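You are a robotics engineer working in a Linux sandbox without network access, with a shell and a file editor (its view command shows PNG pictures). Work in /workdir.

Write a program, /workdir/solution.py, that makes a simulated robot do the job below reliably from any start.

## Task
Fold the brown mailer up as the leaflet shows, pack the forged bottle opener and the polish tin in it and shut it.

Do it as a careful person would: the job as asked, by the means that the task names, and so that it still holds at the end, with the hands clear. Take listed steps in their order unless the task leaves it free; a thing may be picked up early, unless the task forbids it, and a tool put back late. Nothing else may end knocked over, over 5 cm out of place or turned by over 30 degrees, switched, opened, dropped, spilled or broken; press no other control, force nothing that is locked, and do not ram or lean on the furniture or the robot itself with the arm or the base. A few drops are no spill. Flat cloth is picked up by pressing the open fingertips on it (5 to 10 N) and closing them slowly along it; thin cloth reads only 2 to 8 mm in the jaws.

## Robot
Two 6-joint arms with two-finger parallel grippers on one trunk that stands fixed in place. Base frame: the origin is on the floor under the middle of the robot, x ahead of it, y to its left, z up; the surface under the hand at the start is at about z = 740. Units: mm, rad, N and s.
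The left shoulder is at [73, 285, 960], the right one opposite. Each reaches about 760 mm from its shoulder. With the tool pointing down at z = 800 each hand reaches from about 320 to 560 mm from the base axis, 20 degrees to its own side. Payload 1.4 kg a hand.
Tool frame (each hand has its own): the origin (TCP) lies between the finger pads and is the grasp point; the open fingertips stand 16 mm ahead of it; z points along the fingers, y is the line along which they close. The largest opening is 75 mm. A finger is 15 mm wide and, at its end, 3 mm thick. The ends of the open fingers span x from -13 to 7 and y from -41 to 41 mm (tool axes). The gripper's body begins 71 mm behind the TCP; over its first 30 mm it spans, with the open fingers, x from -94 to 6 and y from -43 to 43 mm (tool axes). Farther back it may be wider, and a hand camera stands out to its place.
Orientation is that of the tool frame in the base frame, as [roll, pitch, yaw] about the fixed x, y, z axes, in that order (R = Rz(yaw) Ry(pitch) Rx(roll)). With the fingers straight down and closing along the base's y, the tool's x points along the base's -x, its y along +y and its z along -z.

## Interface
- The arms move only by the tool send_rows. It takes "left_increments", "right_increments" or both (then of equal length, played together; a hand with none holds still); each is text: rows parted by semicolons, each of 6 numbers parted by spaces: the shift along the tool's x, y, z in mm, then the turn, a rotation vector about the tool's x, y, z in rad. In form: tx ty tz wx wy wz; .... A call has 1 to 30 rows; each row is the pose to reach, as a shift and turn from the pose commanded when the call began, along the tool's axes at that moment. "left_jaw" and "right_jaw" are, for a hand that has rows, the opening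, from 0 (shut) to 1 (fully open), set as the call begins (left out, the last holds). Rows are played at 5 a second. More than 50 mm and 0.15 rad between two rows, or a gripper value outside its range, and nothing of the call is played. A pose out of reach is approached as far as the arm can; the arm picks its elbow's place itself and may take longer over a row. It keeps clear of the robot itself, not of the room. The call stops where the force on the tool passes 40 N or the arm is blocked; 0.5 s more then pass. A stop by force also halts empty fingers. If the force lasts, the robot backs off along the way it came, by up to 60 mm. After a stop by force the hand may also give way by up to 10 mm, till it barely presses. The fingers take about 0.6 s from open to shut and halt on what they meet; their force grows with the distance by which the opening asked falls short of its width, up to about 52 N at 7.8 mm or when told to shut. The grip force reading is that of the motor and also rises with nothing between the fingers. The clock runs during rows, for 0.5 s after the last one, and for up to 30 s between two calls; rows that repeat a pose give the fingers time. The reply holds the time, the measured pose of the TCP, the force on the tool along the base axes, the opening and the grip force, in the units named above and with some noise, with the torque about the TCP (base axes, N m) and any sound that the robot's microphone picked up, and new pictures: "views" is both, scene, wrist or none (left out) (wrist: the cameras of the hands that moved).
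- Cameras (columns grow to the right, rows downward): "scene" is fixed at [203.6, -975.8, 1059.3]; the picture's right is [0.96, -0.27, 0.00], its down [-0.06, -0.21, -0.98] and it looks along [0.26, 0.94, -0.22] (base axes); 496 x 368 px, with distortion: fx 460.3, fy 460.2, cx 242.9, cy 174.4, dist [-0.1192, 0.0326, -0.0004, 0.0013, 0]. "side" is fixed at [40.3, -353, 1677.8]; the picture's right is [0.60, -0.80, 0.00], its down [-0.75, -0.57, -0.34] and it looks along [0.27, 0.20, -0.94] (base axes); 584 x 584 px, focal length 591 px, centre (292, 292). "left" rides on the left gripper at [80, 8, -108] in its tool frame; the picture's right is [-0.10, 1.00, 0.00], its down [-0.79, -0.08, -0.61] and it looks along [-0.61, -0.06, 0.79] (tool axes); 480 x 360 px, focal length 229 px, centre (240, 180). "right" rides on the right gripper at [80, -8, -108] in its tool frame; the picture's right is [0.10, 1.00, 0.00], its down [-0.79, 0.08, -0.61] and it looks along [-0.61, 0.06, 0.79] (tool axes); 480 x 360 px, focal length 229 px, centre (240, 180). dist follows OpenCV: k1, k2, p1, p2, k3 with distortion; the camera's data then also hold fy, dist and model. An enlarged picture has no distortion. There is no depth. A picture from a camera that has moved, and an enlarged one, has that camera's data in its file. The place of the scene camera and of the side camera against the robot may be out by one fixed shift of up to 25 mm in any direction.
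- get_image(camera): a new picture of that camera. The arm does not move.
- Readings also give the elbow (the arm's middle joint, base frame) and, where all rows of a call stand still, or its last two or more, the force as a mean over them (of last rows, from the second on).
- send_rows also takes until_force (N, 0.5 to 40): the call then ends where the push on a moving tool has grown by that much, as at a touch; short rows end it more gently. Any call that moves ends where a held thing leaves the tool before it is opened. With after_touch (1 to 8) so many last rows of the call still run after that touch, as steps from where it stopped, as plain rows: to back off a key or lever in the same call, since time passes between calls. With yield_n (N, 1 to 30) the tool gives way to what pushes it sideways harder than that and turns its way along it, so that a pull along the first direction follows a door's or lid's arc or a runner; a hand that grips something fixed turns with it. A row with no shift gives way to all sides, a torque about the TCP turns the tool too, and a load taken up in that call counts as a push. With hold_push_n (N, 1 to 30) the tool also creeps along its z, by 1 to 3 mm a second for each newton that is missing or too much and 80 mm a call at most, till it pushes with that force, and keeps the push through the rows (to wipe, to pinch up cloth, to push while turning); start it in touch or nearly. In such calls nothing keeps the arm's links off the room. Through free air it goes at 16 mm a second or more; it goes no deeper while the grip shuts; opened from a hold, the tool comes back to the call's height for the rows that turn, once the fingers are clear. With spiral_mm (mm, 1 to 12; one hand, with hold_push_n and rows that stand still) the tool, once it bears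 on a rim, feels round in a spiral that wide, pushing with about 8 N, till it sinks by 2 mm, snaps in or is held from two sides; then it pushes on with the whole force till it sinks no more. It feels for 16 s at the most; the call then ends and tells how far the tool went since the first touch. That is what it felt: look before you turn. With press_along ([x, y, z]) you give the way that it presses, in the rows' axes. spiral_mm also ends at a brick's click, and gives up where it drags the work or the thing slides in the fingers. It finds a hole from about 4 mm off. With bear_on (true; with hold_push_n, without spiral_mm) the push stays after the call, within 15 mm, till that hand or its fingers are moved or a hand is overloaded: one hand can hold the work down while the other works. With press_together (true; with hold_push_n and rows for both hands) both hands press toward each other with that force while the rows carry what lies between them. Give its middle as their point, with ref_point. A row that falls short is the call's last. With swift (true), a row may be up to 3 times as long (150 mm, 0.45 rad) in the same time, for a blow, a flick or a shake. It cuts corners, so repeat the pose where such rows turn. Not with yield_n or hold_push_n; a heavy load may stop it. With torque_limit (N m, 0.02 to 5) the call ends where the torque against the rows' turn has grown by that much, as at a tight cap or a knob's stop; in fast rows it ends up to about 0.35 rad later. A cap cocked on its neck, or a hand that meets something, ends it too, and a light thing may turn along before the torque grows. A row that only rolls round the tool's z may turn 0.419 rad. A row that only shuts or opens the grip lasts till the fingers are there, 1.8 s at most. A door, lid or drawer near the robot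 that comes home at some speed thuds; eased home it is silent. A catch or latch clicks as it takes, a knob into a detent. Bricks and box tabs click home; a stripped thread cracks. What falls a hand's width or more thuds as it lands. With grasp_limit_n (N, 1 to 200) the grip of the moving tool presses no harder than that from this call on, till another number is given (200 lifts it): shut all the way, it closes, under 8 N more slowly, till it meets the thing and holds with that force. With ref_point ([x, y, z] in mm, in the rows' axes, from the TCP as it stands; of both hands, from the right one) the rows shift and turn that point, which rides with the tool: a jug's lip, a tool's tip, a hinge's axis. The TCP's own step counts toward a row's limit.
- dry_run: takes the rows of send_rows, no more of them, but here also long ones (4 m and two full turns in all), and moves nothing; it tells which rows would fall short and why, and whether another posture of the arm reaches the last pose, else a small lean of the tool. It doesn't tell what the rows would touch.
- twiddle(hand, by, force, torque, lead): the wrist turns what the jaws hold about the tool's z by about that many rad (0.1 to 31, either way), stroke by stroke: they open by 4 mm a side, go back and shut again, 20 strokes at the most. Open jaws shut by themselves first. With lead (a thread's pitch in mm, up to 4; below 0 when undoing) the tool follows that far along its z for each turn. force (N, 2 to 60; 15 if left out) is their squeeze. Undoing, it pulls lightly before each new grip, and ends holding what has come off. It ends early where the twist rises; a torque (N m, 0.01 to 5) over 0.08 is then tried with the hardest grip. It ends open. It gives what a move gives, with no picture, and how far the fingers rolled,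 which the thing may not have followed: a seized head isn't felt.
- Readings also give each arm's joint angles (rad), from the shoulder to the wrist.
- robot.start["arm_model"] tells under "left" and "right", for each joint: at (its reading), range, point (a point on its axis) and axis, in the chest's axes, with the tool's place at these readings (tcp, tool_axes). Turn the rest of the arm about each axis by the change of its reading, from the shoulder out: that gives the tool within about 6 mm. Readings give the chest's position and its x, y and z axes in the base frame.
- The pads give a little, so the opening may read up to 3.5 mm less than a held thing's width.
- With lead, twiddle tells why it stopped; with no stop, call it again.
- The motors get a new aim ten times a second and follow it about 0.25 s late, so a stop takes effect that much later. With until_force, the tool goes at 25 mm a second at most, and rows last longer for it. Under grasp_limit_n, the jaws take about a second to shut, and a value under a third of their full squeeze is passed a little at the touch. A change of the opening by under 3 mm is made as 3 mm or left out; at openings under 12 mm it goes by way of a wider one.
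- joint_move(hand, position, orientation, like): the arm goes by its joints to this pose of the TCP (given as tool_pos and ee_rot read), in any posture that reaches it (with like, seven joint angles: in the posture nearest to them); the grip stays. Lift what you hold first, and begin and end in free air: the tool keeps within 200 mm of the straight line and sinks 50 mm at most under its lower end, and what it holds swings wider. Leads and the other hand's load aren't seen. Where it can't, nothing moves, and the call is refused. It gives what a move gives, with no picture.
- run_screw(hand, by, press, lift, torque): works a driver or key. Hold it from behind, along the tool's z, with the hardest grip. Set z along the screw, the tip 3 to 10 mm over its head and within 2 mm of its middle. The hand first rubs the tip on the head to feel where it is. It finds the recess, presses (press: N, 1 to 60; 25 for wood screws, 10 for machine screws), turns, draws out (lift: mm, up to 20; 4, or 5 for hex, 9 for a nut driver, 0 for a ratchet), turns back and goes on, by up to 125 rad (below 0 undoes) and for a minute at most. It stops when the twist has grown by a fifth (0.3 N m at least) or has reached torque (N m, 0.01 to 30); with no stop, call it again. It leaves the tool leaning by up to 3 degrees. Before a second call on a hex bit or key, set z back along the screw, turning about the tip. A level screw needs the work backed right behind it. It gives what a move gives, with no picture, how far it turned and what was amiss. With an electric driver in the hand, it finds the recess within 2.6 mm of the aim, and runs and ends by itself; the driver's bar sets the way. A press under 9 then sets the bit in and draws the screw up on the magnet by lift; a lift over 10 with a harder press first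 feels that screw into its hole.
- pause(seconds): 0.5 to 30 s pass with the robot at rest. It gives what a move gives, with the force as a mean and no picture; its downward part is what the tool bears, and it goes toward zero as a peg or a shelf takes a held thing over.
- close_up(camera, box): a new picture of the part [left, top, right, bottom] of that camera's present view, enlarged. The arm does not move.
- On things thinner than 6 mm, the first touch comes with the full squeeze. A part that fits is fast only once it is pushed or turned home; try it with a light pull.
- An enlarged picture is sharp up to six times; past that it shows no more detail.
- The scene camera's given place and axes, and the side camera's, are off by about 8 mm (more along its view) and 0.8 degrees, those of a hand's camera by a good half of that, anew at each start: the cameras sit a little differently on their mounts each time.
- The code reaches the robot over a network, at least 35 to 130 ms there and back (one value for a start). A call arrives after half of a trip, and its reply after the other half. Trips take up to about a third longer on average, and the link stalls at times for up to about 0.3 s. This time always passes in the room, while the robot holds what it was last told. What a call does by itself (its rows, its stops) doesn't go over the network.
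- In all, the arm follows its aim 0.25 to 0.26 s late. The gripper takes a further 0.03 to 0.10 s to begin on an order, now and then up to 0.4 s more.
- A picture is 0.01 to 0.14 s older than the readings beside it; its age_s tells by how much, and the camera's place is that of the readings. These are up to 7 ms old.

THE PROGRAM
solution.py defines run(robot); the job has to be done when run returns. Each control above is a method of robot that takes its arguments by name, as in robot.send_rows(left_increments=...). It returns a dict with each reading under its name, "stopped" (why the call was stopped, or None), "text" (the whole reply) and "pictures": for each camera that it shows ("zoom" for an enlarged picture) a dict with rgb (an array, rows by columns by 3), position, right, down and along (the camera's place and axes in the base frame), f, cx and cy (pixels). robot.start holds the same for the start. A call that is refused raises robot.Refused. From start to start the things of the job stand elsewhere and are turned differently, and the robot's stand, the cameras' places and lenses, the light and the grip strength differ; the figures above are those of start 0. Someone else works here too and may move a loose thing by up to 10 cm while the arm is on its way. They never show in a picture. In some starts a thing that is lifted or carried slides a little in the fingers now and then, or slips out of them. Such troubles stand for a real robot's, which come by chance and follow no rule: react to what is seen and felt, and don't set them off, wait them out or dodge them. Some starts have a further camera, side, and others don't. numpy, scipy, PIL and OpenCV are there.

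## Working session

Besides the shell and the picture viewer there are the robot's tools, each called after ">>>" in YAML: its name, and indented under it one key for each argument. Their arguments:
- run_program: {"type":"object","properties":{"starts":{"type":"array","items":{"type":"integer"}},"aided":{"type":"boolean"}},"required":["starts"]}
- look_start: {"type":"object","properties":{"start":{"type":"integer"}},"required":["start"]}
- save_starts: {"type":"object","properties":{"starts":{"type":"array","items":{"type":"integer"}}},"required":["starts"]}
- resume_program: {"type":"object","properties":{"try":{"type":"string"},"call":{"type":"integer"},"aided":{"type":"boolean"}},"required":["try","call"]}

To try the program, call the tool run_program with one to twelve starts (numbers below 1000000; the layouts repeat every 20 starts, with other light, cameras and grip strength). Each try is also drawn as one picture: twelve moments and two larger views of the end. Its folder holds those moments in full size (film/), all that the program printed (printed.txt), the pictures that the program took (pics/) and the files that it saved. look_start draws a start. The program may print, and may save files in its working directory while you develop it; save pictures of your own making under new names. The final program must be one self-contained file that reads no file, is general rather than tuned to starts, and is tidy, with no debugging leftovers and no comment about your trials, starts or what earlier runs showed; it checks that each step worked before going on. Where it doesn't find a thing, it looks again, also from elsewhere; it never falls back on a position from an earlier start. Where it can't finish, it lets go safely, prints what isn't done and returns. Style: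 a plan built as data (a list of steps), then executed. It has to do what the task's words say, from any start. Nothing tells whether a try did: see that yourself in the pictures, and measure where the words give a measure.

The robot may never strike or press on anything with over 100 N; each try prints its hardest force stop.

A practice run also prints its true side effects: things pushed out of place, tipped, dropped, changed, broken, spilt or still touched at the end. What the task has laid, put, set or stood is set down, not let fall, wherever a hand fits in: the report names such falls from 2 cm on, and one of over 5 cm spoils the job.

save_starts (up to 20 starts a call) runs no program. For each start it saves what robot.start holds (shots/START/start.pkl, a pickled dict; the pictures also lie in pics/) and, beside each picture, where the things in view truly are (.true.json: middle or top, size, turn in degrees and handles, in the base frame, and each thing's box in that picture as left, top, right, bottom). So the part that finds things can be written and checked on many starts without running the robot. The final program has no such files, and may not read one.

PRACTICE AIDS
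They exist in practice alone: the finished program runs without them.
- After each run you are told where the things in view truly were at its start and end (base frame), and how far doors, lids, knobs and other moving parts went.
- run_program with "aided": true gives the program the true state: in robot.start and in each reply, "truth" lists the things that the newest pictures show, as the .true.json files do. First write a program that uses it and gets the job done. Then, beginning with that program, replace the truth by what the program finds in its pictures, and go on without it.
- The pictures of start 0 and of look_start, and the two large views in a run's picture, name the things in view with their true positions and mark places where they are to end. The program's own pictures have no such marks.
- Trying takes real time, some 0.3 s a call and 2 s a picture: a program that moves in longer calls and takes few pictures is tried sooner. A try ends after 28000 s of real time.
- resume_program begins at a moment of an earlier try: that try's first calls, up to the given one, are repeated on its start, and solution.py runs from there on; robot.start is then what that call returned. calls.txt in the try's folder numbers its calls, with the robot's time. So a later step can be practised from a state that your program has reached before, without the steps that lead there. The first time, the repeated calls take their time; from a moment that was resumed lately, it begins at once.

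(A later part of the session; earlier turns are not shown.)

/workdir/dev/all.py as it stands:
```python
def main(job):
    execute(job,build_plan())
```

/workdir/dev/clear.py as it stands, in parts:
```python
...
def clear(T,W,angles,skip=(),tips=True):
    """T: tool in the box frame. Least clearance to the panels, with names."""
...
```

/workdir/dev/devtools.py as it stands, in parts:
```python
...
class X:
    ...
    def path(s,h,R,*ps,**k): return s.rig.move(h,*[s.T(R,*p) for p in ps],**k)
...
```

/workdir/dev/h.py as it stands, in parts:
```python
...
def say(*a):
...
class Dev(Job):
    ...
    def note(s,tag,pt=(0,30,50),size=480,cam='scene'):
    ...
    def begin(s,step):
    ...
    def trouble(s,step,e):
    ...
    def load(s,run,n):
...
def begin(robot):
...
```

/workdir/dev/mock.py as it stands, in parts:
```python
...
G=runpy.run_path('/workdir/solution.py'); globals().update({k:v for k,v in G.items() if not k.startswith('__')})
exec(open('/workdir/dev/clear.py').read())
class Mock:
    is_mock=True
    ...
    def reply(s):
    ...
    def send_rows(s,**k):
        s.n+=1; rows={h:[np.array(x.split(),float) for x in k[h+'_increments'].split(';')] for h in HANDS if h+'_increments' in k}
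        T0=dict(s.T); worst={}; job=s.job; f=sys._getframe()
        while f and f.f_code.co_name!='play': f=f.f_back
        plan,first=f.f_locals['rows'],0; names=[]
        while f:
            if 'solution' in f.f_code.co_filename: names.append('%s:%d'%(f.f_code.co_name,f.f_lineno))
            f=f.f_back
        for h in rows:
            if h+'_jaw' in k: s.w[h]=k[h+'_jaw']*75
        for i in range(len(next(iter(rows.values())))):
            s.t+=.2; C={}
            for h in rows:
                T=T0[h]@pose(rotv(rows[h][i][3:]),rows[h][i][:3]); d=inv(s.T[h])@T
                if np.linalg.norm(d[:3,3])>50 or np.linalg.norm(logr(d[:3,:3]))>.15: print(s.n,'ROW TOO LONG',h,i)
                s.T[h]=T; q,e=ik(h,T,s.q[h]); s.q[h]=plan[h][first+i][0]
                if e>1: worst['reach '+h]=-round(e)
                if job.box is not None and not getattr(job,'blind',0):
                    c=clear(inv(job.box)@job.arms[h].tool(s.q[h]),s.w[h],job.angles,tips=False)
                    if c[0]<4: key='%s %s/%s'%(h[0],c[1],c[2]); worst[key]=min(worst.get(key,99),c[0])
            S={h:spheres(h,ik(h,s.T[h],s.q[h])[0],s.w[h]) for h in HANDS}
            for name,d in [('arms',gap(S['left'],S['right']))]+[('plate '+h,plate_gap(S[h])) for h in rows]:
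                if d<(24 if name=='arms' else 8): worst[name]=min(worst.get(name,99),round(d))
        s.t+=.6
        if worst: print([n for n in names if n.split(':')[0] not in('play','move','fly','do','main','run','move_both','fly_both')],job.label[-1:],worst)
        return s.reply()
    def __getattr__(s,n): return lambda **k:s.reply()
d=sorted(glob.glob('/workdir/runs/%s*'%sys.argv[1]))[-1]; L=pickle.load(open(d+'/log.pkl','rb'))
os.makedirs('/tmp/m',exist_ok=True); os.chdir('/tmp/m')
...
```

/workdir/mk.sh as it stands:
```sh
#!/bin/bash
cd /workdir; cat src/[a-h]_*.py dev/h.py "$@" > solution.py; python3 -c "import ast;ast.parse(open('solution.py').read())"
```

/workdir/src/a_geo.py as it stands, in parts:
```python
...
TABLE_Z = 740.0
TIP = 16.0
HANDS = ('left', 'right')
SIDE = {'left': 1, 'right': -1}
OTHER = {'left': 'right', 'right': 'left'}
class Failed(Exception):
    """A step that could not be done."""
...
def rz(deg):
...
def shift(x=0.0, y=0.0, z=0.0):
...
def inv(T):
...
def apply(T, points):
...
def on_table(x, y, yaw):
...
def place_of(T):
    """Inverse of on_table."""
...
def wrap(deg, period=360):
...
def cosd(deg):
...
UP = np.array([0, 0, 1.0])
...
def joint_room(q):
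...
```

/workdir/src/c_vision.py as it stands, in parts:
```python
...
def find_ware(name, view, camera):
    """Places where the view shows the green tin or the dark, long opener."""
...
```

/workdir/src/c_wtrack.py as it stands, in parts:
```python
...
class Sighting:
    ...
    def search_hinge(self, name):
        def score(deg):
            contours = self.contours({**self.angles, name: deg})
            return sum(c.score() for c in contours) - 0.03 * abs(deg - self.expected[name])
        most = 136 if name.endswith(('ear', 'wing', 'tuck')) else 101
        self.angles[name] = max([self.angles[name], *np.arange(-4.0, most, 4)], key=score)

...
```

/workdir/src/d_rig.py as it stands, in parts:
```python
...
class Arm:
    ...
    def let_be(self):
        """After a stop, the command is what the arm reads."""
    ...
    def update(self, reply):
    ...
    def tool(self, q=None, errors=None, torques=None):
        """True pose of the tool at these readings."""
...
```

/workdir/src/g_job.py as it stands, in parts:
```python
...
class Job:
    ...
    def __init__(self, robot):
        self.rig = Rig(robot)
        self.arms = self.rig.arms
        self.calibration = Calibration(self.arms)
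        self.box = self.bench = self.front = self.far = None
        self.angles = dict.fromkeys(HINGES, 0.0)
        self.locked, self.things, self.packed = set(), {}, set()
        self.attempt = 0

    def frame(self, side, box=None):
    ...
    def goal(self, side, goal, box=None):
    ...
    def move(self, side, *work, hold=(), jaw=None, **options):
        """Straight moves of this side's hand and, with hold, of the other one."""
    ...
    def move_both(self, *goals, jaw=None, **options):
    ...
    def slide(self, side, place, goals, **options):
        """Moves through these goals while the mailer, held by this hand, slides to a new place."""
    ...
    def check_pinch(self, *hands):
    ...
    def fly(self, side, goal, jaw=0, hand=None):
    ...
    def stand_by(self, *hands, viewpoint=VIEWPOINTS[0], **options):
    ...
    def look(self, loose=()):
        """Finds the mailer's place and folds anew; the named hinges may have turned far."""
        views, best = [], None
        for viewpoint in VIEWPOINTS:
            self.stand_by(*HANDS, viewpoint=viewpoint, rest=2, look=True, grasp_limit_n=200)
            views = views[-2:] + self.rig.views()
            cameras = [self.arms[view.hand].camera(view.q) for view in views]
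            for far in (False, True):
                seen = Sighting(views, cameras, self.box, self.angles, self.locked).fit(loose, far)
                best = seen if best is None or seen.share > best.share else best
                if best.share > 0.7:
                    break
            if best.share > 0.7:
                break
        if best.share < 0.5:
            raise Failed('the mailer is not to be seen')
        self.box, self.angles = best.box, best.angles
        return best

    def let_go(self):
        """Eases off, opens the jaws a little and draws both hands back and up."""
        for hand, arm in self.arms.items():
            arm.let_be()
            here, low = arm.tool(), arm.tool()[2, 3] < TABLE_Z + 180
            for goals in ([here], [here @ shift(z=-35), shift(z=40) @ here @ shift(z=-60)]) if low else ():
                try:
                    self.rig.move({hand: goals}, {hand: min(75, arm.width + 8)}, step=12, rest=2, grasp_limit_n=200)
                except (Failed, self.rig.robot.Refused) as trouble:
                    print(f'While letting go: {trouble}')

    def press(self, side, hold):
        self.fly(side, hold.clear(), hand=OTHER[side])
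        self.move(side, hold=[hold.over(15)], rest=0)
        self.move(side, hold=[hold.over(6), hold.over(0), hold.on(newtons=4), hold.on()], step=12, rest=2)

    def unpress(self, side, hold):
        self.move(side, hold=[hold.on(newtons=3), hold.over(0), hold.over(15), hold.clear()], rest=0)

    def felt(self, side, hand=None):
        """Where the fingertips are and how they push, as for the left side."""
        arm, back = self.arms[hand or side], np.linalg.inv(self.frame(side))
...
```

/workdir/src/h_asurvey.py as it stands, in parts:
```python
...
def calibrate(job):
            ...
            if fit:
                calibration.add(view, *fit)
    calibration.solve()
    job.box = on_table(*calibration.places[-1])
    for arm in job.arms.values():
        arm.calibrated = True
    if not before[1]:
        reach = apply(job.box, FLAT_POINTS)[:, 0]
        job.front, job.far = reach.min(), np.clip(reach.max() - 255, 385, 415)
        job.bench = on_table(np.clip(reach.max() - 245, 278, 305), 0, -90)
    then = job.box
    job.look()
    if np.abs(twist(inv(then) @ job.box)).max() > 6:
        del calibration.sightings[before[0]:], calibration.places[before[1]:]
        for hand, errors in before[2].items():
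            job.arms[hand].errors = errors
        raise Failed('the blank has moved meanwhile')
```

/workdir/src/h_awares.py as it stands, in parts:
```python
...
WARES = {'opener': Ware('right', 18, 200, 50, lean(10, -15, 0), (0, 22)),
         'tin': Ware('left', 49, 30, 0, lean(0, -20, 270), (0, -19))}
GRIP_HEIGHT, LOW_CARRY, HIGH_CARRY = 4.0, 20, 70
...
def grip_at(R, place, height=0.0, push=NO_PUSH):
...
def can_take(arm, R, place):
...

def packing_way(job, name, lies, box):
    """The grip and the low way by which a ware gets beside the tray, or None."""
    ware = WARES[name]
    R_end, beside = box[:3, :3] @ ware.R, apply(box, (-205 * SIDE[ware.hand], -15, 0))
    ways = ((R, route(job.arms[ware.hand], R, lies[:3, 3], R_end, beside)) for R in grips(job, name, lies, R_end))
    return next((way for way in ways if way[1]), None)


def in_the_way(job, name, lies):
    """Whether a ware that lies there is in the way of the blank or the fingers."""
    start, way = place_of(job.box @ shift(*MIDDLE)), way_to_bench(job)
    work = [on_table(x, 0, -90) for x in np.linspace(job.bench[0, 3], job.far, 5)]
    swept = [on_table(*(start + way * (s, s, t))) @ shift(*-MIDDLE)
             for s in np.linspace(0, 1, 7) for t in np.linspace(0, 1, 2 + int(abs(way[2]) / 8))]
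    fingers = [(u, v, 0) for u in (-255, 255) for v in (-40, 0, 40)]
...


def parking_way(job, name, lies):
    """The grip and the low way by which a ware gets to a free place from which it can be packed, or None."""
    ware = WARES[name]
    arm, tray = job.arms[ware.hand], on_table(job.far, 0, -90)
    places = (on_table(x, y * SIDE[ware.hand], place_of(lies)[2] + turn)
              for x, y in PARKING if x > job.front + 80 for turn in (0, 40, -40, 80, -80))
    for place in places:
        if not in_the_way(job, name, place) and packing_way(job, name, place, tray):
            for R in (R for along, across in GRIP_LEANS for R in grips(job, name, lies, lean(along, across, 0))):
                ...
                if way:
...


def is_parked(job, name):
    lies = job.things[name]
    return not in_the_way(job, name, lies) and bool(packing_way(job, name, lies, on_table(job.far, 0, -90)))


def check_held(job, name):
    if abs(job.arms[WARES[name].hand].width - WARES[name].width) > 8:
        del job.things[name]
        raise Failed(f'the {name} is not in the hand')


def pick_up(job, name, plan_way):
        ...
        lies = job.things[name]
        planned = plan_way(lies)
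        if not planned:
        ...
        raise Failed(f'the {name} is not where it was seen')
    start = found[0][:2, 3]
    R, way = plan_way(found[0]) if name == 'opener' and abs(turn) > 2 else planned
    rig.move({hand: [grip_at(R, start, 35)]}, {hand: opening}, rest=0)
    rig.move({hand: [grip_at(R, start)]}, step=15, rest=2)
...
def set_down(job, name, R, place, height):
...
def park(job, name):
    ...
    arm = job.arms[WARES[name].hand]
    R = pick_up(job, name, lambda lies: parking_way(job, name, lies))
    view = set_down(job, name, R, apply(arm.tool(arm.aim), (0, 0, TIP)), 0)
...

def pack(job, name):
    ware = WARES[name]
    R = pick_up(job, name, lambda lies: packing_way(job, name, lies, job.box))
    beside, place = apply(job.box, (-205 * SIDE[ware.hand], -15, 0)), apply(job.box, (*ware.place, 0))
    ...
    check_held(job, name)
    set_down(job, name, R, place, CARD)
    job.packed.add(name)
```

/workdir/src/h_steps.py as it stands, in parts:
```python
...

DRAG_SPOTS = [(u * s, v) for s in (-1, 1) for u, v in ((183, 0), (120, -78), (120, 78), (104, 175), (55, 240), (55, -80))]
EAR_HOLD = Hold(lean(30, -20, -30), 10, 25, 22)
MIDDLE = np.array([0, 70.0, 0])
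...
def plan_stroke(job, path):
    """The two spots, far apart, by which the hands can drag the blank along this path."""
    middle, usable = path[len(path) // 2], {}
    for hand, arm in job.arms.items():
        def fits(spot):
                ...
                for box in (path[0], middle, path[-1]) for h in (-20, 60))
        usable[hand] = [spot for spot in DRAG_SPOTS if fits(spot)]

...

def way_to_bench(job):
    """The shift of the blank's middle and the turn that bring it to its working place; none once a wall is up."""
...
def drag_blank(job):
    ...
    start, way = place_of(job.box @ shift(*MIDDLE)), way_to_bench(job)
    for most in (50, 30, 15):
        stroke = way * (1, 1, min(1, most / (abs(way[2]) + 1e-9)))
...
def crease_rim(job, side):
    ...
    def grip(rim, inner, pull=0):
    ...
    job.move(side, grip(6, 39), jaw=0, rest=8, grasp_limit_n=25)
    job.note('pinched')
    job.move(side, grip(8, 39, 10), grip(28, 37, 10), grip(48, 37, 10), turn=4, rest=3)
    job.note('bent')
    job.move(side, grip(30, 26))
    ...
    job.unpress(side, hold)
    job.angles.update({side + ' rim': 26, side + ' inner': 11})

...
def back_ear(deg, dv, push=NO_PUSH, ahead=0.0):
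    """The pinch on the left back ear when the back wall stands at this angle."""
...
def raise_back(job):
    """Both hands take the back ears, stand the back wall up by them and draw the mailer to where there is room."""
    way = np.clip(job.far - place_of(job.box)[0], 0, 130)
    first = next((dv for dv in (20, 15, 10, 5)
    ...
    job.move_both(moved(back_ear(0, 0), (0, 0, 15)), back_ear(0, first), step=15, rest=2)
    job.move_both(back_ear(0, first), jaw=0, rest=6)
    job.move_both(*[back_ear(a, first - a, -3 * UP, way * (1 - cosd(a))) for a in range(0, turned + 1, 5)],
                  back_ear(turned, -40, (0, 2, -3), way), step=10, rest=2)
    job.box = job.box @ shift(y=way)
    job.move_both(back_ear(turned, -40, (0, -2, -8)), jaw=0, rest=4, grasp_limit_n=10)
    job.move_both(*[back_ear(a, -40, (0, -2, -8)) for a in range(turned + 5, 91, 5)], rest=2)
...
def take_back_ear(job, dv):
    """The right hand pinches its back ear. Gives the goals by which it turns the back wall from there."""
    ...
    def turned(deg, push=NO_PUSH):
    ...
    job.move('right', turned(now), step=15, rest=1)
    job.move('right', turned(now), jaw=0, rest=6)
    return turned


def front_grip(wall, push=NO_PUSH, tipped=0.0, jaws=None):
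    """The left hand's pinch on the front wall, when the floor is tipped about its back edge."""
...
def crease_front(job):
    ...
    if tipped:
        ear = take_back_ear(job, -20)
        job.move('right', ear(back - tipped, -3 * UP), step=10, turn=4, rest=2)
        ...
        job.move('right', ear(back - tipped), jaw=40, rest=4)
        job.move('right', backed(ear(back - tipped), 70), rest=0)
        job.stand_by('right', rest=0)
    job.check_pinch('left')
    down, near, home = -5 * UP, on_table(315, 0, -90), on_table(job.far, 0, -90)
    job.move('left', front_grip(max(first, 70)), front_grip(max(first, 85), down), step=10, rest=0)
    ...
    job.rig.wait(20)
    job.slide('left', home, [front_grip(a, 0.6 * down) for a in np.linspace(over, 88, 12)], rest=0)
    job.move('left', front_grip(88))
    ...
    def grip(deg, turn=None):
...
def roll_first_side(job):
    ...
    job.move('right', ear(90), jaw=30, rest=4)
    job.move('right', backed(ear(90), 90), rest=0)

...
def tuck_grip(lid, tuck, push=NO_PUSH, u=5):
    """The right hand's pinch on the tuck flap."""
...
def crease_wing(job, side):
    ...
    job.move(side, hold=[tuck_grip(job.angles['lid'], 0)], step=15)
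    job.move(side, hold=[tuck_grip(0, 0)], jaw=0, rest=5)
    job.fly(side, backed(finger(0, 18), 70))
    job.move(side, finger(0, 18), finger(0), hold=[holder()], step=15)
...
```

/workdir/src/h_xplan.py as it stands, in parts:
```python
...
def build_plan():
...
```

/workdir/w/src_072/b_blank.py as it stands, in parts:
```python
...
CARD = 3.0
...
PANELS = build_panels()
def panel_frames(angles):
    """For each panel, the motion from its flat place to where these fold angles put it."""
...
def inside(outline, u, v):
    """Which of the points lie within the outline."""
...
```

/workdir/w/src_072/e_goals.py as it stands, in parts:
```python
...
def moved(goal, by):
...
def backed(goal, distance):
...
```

```bash
cd /workdir; python3 - <<'E'
s=open('dev/mock.py').read()
a=s.index("d=sorted(glob")
s=s[:a].replace("if h+'_jaw' in k: s.w[h]=k[h+'_jaw']*75","if h+'_jaw' in k: s.w[h]=max(2.2,k[h+'_jaw']*75)").replace("d<(24 if name=='arms' else 8)","d<(26 if name=='arms' else 15)")
s=s.replace("if worst: print([n for n in names if n.split(':')[0] not in('play','move','fly','do','main','run','move_both','fly_both')],job.label[-1:],worst)",
"for key,v in worst.items():\n            K=(' '.join(n for n in names[::-1] if n.split(':')[0] not in('play','move','fly','do','main','run','move_both','fly_both','slide')),key.replace('left ','L').replace('right ','R')); FOUND.setdefault(K,{})[CASE]=v")
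s=s.replace("if e>1: worst['reach '+h]=-round(e)","if e>1 or joint_room(q)<0.03: worst['reach '+h]=-round(e)")
s+='''
FOUND={}
r=pickle.load(open('/workdir/shots/0/start.pkl','rb'))
os.makedirs('/tmp/m',exist_ok=True); os.chdir('/tmp/m')
only=sys.argv[1].split(',') if len(sys.argv)>1 and sys.argv[1] else None
CASES=eval(sys.argv[2]) if len(sys.argv)>2 else [(278,385,-8,0,0),(305,415,6,0,0),(290,400,0,14,4),(290,400,0,-14,-4)]
for CASE,(x0,far,dx,dy,dyaw) in enumerate(CASES):
    m=Mock(r); job=Dev(m); m.job=job; job.mock=True; job.far=far; job.bench=on_table(x0,0,-90); job.front=x0-130; job.box=job.bench
    FOUND_=dict(FOUND); job.blind=1; job.stand_by(*HANDS); job.blind=0; FOUND.clear(); FOUND.update(FOUND_)
    for step in build_plan():
        if step.action in (calibrate,locate,park,drag_blank,pack): continue
        job.box=on_table((far if job.angles['back']>20 else x0)+dx,dy,-90+dyaw)
        skip=only and not any(o in step.action.__name__ for o in only); job.blind=skip; before=dict(FOUND)
        try: step.action(job,*step.args)
        except Failed as e:
            import traceback; FOUND.setdefault((' '.join(f'{f.name}:{f.lineno}' for f in traceback.extract_tb(e.__traceback__)[1:-3]),'FAILED '+str(e)[:40]),{})[CASE]=0
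            if step.action is lift_side_flap: job.angles.update({step.args[0]+' rim':5,step.args[0]+' inner':22})
        job.look()
        if step.action is crease_rim: job.angles.update({step.args[0]+' rim':20,step.args[0]+' inner':25})
        if step.action is raise_back: job.angles['back']=42
        if skip: FOUND.clear(); FOUND.update(before)
last=None
for (where,key),v in FOUND.items():
    print('' if where==last else '\\n'+where,'|',key,','.join('%d'%v[c] if c in v else '.' for c in range(len(CASES))),end=''); last=where
print()
'''
s=s.replace("    def __getattr__(s,n): return lambda **k:s.reply()","    def __getattr__(s,n): return lambda **k:s.reply()")
s=s.replace("exec(open('/workdir/dev/clear.py').read())","exec(open('/workdir/dev/clear.py').read())\nDev.felt=lambda s,side,hand=None:(np.zeros(3),np.array([20.,0,0]))")
open('dev/mock.py','w').write(s)
p='src/h_steps.py'; s=open(p).read()
s=s.replace("""    job.move('right', backed(ear(90), 90), rest=0)""","""    job.move('right', backed(ear(90), 25), moved(backed(ear(90), 25), (0, -10, 60)), rest=0)""")
open(p,'w').write(s)
E
./mk.sh dev/all.py; time python3 dev/mock.py
```

```text
crease_rim:1385 | plate left 14,.,13,.
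crease_rim:1386 | plate left 14,.,14,. | l finger/Linner 2,2,2,2
crease_rim:1387 | plate left 14,.,.,.
crease_rim:1389 | plate left 15,.,.,.
crease_rim:1385 | plate right 14,.,.,13
crease_rim:1386 | plate right 14,.,.,14 | r finger/Rinner 2,2,2,2
crease_rim:1387 | plate right 14,.,.,.
crease_rim:1389 | plate right 15,.,.,.
raise_back:1444 | l finger/Lback ear 2,2,2,2 | r finger/Rback ear 2,2,2,2
raise_back:1445 | l finger/Lback ear -2,-2,-2,-2 | r finger/Rback ear -2,-2,-2,-2
crease_front:1484 take_back_ear:1469 | r finger/Rback ear 2,2,2,2
crease_front:1485 | r finger/Rback ear 0,0,0,0
crease_front_ear:1526 | l finger/front 2,.,.,2
crease_front_ear:1529 | l finger/front 2,.,.,2
crease_front_ear:1526 | r finger/front 2,.,.,2
crease_front_ear:1529 | r finger/front 2,.,.,2
roll_first_side:1584 take_back_ear:1469 | r finger/Rback ear 1,1,1,1
roll_first_side:1585 | r finger/Rback ear 1,1,1,1 | r finger/Rfront ear -2,.,.,-2
roll_first_side:1588 roll:1550 | l finger/Linner -8,-8,-8,-8
roll_first_side:1588 roll:1560 | l finger/Lfront ear 3,.,.,3
roll_first_side:1588 roll:1563 | l finger/Lfront ear -1,.,.,-1
roll_first_side:1588 roll:1565 | l finger/Lfront ear -3,.,.,-3
roll_first_side:1588 roll:1566 | l finger/Lfront ear -3,.,.,-3
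roll_first_side:1588 roll:1572 | l body/tuck 3,3,3,3
roll_first_side:1588 roll:1573 | l body/tuck 3,.,3,.
roll_first_side:1589 | r finger/Rfront ear -1,-1,-1,-1
roll_second_side:1597 roll:1550 | r finger/Rinner -8,-8,-8,-8
roll_second_side:1597 roll:1560 | r finger/Rfront ear 3,3,3,3
roll_second_side:1597 roll:1563 | r finger/Rfront ear -1,-1,-1,-1
roll_second_side:1597 roll:1565 | r finger/Rfront ear -2,-2,-2,-2
roll_second_side:1597 roll:1566 | r finger/Rfront ear -3,-3,-3,-3
roll_second_side:1597 roll:1572 | r body/tuck 3,3,3,3
roll_second_side:1597 roll:1573 | r body/tuck 3,.,.,3
crease_wing:1623 | r finger/tuck -1,-1,-1,-1
crease_wing:1625 | r finger/tuck -1,-1,-1,-1
crease_wing:1628 | r finger/tuck -1,-1,-1,-1
crease_wing:1631 | r finger/tuck -1,-1,-1,-1
crease_wing:1623 | l finger/tuck -1,-1,-1,-1
crease_wing:1625 | l finger/tuck -1,-1,-1,-1
crease_wing:1628 | l finger/tuck -1,-1,-1,-1
crease_wing:1631 | l finger/tuck -1,-1,-1,-1
shut:1661 | r finger/tuck -1,-1,-1,-1
shut:1662 | r finger/tuck -9,-9,-9,-9
shut:1672 | l body/tuck -1,-1,-1,-1
shut:1676 | l body/tuck -9,-9,-9,-9 | l finger/tuck -13,-13,-13,-13
shut:1678 | r finger/tuck -3,-3,-3,-3
shut:1679 | r finger/tuck -14,-14,-14,-14 | r finger/lid -13,-13,-13,-13 | r motor/tuck -28,-28,-28,-28
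shut:1685 | r motor/tuck -26,-26,-26,-26 | r motor/lid -27,-27,-27,-27
shut:1689 | r motor/lid -27,-27,-27,-27 | r motor/tuck -25,-25,-25,-25 | r body/tuck -12,-12,-12,-12
crease_front:1495 | FAILED the right hand does not reach [489. -95. .,0,.,. | FAILED the right hand does not reach [474. -76. .,.,0,.
real	0m46.472s
user	0m46.303s
sys	0m0.146s
```

```bash
cd /workdir; python3 - <<'E'
import re
def sub(p,a,b,n=1):
    s=open(p).read(); assert a in s,(p,a); open(p,'w').write(s.replace(a,b) if n==0 else s.replace(a,b,n))
def cut(p,a,b,new):
    s=open(p).read(); i=s.index(a); j=s.index(b,i) if b else len(s); open(p,'w').write(s[:i]+new+s[j:])
P='src/h_steps.py'
cut(P,'DRAG_SPOTS =','EAR_HOLD','''DRAG_SPOTS = [(u * s, v) for s in (-1, 1) for u, v in ((183, 0), (122, 0), (120, -78), (120, 78), (104, 175), (55, 240), (55, -80))]
''')
sub(P,'''    middle, usable = path[len(path) // 2], {}
''','''    middle, usable, frames = path[len(path) // 2], {}, panel_frames(job.angles)
    flat = [spot for spot in DRAG_SPOTS
            if any(inside(PANELS[name][3], *spot) and frames[name][2, 2] > cosd(12) for name in PANELS)]
''')
sub(P,"for spot in DRAG_SPOTS if fits(spot)]","for spot in flat if fits(spot)]")
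cut(P,'def way_to_bench','    for most in (50','''def way_home(job):
    """The shift of the blank's middle and the turn that bring the mailer to its working place."""
    start, end = (place_of(T @ shift(*MIDDLE)) for T in (job.box, job.home))
    return np.r_[end[:2] - start[:2], wrap(end[2] - start[2])]


def is_home(job):
    leeway = (12, 12, 4) if len(job.calibration.places) < 2 else (20, 35, 7)
    return np.all(np.abs(way_home(job)) < leeway)


def bring_home(job):
    if job.angles['front'] < 60:
        return drag_blank(job)
    wall = min(job.angles['front'], 90)
    job.fly('left', backed(front_grip(wall), 60), 40)
    job.move('left', front_grip(wall), step=15)
    job.move('left', front_grip(wall), jaw=0, rest=6)
    job.check_pinch('left')
    job.slide('left', job.home, [front_grip(wall)] * 10, rest=2)
    job.move('left', front_grip(wall), jaw=30, rest=4)
    job.move('left', backed(front_grip(wall), 70), rest=0)


def drag_blank(job):
    """One stroke that brings the blank toward its working place."""
    start, way = place_of(job.box @ shift(*MIDDLE)), way_home(job)
''')
sub(P,'''    job.note('pinched')
    job.move(side, grip(8, 39, 10)''','''    job.note('pinched')
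    job.check_pinch(side)
    job.move(side, grip(8, 39, 10)''')
sub(P,"""    job.angles.update({side + ' rim': 26, side + ' inner': 11})""","""    job.angles.update({side + ' rim': 20, side + ' inner': 22})
    job.done.add(side + ' rim')""")
sub(P,"""    job.move_both(back_ear(0, first), jaw=0, rest=6)
""","""    job.move_both(back_ear(0, first), jaw=0, rest=6)
    job.check_pinch(*HANDS)
""")
sub(P,"np.clip(job.far - place_of(job.box)[0], 0, 130)","np.clip(job.tray[0, 3] - job.box[0, 3], 0, 130)")
sub(P,"""    job.box = job.box @ shift(y=way)
""","""    job.box, job.home = job.box @ shift(y=way), job.tray
""")
sub(P,"""    job.move('right', turned(now), jaw=0, rest=6)
    return turned""","""    job.move('right', turned(now), jaw=0, rest=6)
    job.check_pinch('right')
    return turned""")
sub(P,"take_back_ear(job, -20)","take_back_ear(job, -24)")
sub(P,"job.move('right', backed(ear(back - tipped), 70), rest=0)","job.move('right', moved(back_ear(back - tipped, -12), (0, -12, 60)), rest=0)")
sub(P,"down, near, home = -5 * UP, on_table(315, 0, -90), on_table(job.far, 0, -90)","down, near = -5 * UP, on_table(315, 0, -90)")
sub(P,"job.slide('left', home,","job.slide('left', job.tray,")
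sub(P,"""    job.note('pinched')
    job.move(side, *[grip(a) for a in np.linspace(start""","""    job.note('pinched')
    job.check_pinch(side)
    job.move(side, *[grip(a) for a in np.linspace(start""")
sub(P,"""    job.move(side, hold=[tuck_grip(0, 0)], jaw=0, rest=5)
""","""    job.move(side, hold=[tuck_grip(0, 0)], jaw=0, rest=6)
    job.check_pinch(OTHER[side])
""")
sub(P,"""jaw=0, rest=5)
    job.move('left', hold=[tuck_grip(-a""","""jaw=0, rest=6)
    job.check_pinch('right')
    job.move('left', hold=[tuck_grip(-a""")
P='src/h_asurvey.py'
cut(P,"        job.front, job.far =","    then = job.box","""        job.front = reach.min()
        job.home = on_table(np.clip(reach.max() - 245, 278, 305), 0, -90)
        job.tray = on_table(np.clip(reach.max() - 255, 390, 410), 0, -90)
""")
P='src/h_awares.py'
sub(P,"way_to_bench(job)","way_home(job)")
sub(P,"np.linspace(job.bench[0, 3], job.far, 5)","np.linspace(job.home[0, 3], job.tray[0, 3], 5)")
sub(P,'''def packing_way(job, name, lies, box):
    """The grip and the low way by which a ware gets beside the tray, or None."""
    ware = WARES[name]
''','''def packing_way(job, name, lies):
    """The grip and the low way by which a ware gets beside the tray, or None."""
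    ware, box = WARES[name], job.box if job.locked else job.tray
''')
sub(P,"    arm, tray = job.arms[ware.hand], on_table(job.far, 0, -90)\n","    arm = job.arms[ware.hand]\n")
sub(P,"packing_way(job, name, place, tray)","packing_way(job, name, place)")
sub(P,"packing_way(job, name, lies, on_table(job.far, 0, -90))","packing_way(job, name, lies)")
sub(P,"""    lies = job.things[name]
    return not in_the_way""","""    lies = job.things.get(name)
    return name in job.done or lies is not None and not in_the_way""")
sub(P,"lambda lies: packing_way(job, name, lies, job.box)","packing_way")
sub(P,"lambda lies: parking_way(job, name, lies)","parking_way")
sub(P,"planned = plan_way(lies)","planned = plan_way(job, name, lies)")
sub(P,"""    start = found[0][:2, 3]
    R, way = plan_way(found[0]) if name == 'opener' and abs(turn) > 2 else planned
""","""    start, (R, way) = found[0][:2, 3], planned
    R = rz(turn) @ R if can_take(job.arms[hand], rz(turn) @ R, start) else R
""")
sub(P,"job.packed.add(name)","job.done.add(name)")
sub(P,"""    check_held(job, name)
    rig.move({hand: [grip_at(R, start, LOW_CARRY)]}""","""    check_held(job, name)
    job.carrying = hand
    rig.move({hand: [grip_at(R, start, LOW_CARRY)]}""")
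sub(P,"""        del job.things[name]
        raise Failed(f'the {name} is not in the hand')""","""        del job.things[name]
        job.carrying = None
        raise Failed(f'the {name} is not in the hand')""")
sub(P,"""    check_held(job, name)
    rig.move({hand: [grip_at(R, place, height)]}, {hand: WARES""","""    check_held(job, name)
    job.carrying = None
    rig.move({hand: [grip_at(R, place, height)]}, {hand: WARES""")
sub(P,"""    set_down(job, name, R, place, CARD)
""","""    view = set_down(job, name, R, place, CARD)
    say('  in tray', [apply(inv(job.box), T[:3, 3]) for T in find_ware(name, view, job.arms[ware.hand].camera())])
""")
P='src/g_job.py'
sub(P,"self.box = self.bench = self.front = self.far = None","self.box = self.home = self.tray = self.front = self.carrying = None")
sub(P,"self.locked, self.things, self.packed = set(), {}, set()","self.locked, self.done, self.things = set(), set(), {}")
cut(P,"    def let_go","    def press",'''    def let_go(self):
        """Sets down what is carried, eases off, opens the jaws a little and draws both hands back and up."""
        def attempt(hand, goal, jaw=None, **options):
            try:
                self.rig.move({hand: [goal(self.arms[hand].tool())]}, jaw and {hand: jaw}, step=12, rest=3, **options)
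            except (Failed, self.rig.robot.Refused):
                return False
            return True

        if self.carrying:
            attempt(self.carrying, lambda T: shift(z=TABLE_Z + 4 - apply(T, (0, 0, TIP))[2]) @ T, until_force=10)
            self.carrying = None
        for hand, arm in self.arms.items():
            arm.let_be()
            attempt(hand, lambda T: T, min(75, arm.width + 10), grasp_limit_n=200)
        for hand in sorted(HANDS, key=lambda h: -self.arms[h].tool()[2, 3]):
            if self.arms[hand].tool()[2, 3] < TABLE_Z + 200:
                attempt(hand, lambda T: T @ shift(z=-35))
                attempt(hand, lambda T: shift(y=25 * SIDE[hand], z=50) @ T) or attempt(hand, lambda T: shift(y=50 * SIDE[hand]) @ T)

''')
sub(P,"""        self.box, self.angles = best.box, best.angles
""","""        self.box, self.angles = best.box, best.angles
        for name, lies in self.things.items():
            for found in (T for view, camera in zip(views, cameras) for T in find_ware(name, view, camera)):
                if name not in self.done and 25 < np.linalg.norm(found[:2, 3] - lies[:2, 3]) < 130:
                    say('  moved', name, place_of(lies), place_of(found))
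                    self.things[name] = found
""")
sub('src/c_wtrack.py',"*np.arange(-4.0, most, 4)]","*np.arange(-44.0 if 'front ear' in name else -4.0, most, 4)]")
cut('src/h_xplan.py',"Step = ",None,'''# A step is tried until it is done, each time after the steps that it needs. A look follows, for which the hinges
# name the folds that the step may have changed.
Step = namedtuple('Step', 'name action args done needs hinges tries', defaults=[(), None, 4])


def folded(*hinges, least):
    return lambda job: sum(job.angles[name] for name in hinges) >= least


def build_plan():
    plan = [Step('find the blank', calibrate, (), lambda job: len(job.calibration.places) > 0)]
    found = [Step(f'find the {name}', locate, (name,), lambda job, n=name: n in job.things, tries=8) for name in WARES]
    aside = [Step(f'put the {name} aside', park, (name,), lambda job, n=name: is_parked(job, n), [step], tries=6)
             for name, step in zip(WARES, found)]
    ready = [*found, *aside, Step('draw the mailer to its working place', bring_home, (), is_home, aside, (), 16)]

    def add(name, action, args, done, hinges, needs=()):
        plan.append(Step(name, action, args, done, [*ready, *needs], hinges))
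        return plan[-1]

    add('learn the arms at the working place', calibrate, (), lambda job: len(job.calibration.places) > 1, None)
    for side in HANDS:
        flap = (side + ' rim', side + ' inner')
        lift = add(f'lift the {side} side flap', lift_side_flap, (side,), folded(*flap, least=15), flap)
        add(f'crease the {side} rim', crease_rim, (side,),
            lambda job, f=flap: f[0] in job.done and folded(*f, least=27)(job), flap, [lift])
    for side in HANDS:
        ear = (side + ' back ear',)
        lift = add(f'lift the {side} back ear', lift_back_ear, (side,), folded(*ear, least=13), ear)
        add(f'fold the {side} back ear', crease_back_ear, (side,), folded(*ear, least=82), ear, [lift])
    add('raise the back wall', raise_back, (), folded('back', least=30), ('back',))
    add('raise the front wall', crease_front, (), folded('front', least=74), ('front', 'back'))
    for side in HANDS:
        ear = (side + ' front ear',)
        add(f'fold the {side} front ear', crease_front_ear, (side,), folded(*ear, least=82), ear)
    for side, action in zip(HANDS, (roll_first_side, roll_second_side)):
        wall = ('back', side + ' outer', side + ' rim', side + ' inner')
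        add(f'roll the {side} wall in', action, (), lambda job, n=wall[1]: n in job.locked, wall)
    for name in WARES:
        add(f'pack the {name}', pack, (name,), lambda job, n=name: n in job.done, ())
    for side in HANDS:
        wing = side + ' wing'
        add(f'fold the {side} wing', crease_wing, (side,), folded(wing, least=85), (wing, 'lid', 'tuck'))
    add('tuck the lid in', shut, (), folded('lid', least=81), ('lid', 'tuck'))
    return plan


def carry_out(job, step):
    while not step.done(job):
        need = next((need for need in step.needs if not need.done(job)), None)
        if need:
            carry_out(job, need)
            continue
        job.attempt = job.tries[step.name]
        job.tries[step.name] += 1
        if job.attempt >= step.tries:
            raise Failed(f'could not {step.name}')
        job.begin(step)
        try:
            step.action(job, *step.args)
        except (Failed, job.rig.robot.Refused) as trouble:
            job.trouble(step, trouble)
            job.let_go()
        if step.hinges is not None:
            job.look(step.hinges)
        job.end(step)


def execute(job, plan):
    for step in plan[job.at:]:
        carry_out(job, step)
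        job.at += 1
''')
sub('src/g_job.py',"        self.attempt = 0\n","        self.tries, self.attempt, self.at = Counter(), 0, 0\n")
s=open('dev/mock.py').read()
s=s.replace("job.far=far; job.bench=on_table(x0,0,-90); job.front=x0-130; job.box=job.bench","job.tray=on_table(far,0,-90); job.home=on_table(x0,0,-90); job.front=x0-130; job.box=job.home").replace("(278,385,-8,0,0),(305,415,6,0,0)","(278,390,-18,0,0),(305,410,18,0,0)").replace("(290,400,0,14,4),(290,400,0,-14,-4)","(290,400,0,25,6),(290,400,0,-25,-6)")
s=s.replace("if c[0]<4:","if c[0]<2 and c[1]!='finger':")
open('dev/mock.py','w').write(s)
E
./mk.sh dev/all.py; time python3 dev/mock.py
```

```text
lift_side_flap:1400 lift_edge:1035 | plate left 11,.,.,.
lift_side_flap:1400 lift_edge:1036 | plate left 12,.,.,.
crease_rim:1419 | plate left 4,.,3,.
crease_rim:1420 | plate left 4,.,4,.
crease_rim:1421 | plate left 4,.,6,.
crease_rim:1424 | plate left 5,.,7,.
crease_rim:1427 | plate left 6,.,9,.
lift_side_flap:1400 lift_edge:1035 | plate right 11,.,.,.
lift_side_flap:1400 lift_edge:1036 | plate right 12,.,.,.
crease_rim:1419 | plate right 4,.,.,3
crease_rim:1420 | plate right 4,.,.,4
crease_rim:1421 | plate right 4,.,.,6
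crease_rim:1424 | plate right 5,.,.,7
crease_rim:1427 | plate right 6,.,.,9
lift_back_ear:1437 press:1010 | plate right 7,.,.,.
lift_back_ear:1438 lift_edge:1036 | plate right 11,.,.,.
lift_back_ear:1438 lift_edge:1038 | plate right 11,.,.,.
lift_back_ear:1438 lift_edge:1045 | plate right 7,.,.,.
lift_back_ear:1440 unpress:1013 | plate right 13,.,.,.
crease_back_ear:1453 press:1010 | plate right 7,.,.,.
crease_back_ear:1463 unpress:1013 | plate right 13,.,.,.
lift_back_ear:1437 press:1010 | plate left 7,.,.,.
lift_back_ear:1438 lift_edge:1036 | plate left 11,.,.,.
lift_back_ear:1438 lift_edge:1038 | plate left 11,.,.,.
lift_back_ear:1438 lift_edge:1045 | plate left 7,.,.,.
lift_back_ear:1440 unpress:1013 | plate left 13,.,.,.
crease_back_ear:1453 press:1010 | plate left 7,.,.,.
crease_back_ear:1463 unpress:1013 | plate left 13,.,.,.
shut:1713 | l body/tuck -1,-1,-1,-1
shut:1717 | l body/tuck -9,-9,-9,-9
shut:1720 | r motor/tuck -28,-28,-28,-28
shut:1726 | r motor/tuck -26,-26,-26,-26 | r motor/lid -27,-27,-27,-27
shut:1730 | r motor/lid -27,-27,-27,-27 | r motor/tuck -25,-25,-25,-25 | r body/tuck -12,-12,-12,-12
real	0m45.423s
user	0m45.447s
sys	0m0.092s
```

```bash
cd /workdir; sed -i 's/np.clip(reach.max() - 245, 278, 305)/np.clip(reach.max() - 240, 288, 305)/' src/h_asurvey.py; sed -i 's/    leeway = (12, 12, 4) if len(job.calibration.places) < 2 else (20, 35, 7)/    leeway = (9, 12, 3) if len(job.calibration.places) < 2 else (14, 30, 5) if job.home is not job.tray else (20, 30, 7)/' src/h_steps.py; cat > dev/all.py <<'E'
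def main(job):
    job.notes=['shut']
    execute(job,build_plan())
E
./mk.sh dev/all.py; cat > all.sh <<'E'
#!/bin/bash
# brief digest of every try of a run
cd /workdir; for d in runs/${1}*; do echo "== $d"; grep -v "^   " $d/say.txt | grep -Ev "^OK .*#0 " | sed -E 's/[LR]front ear (89|90), //g;s/[LR]back ear (89|90),? ?//g;s/[LR]outer (89|90), //g;s/[LR]inner 9[0-9], //g;s/[LR]rim (8[0-9]|9[0-3]),? ?//g;s/ err \[[^]]*\]//;s/hand out of reach, approached as far as the arm can//g' | grep -v '^  !!' | cut -c1-${2:-210}; tail -3 $d/printed.txt; done
E
chmod +x all.sh
```

```text
(no output)
```

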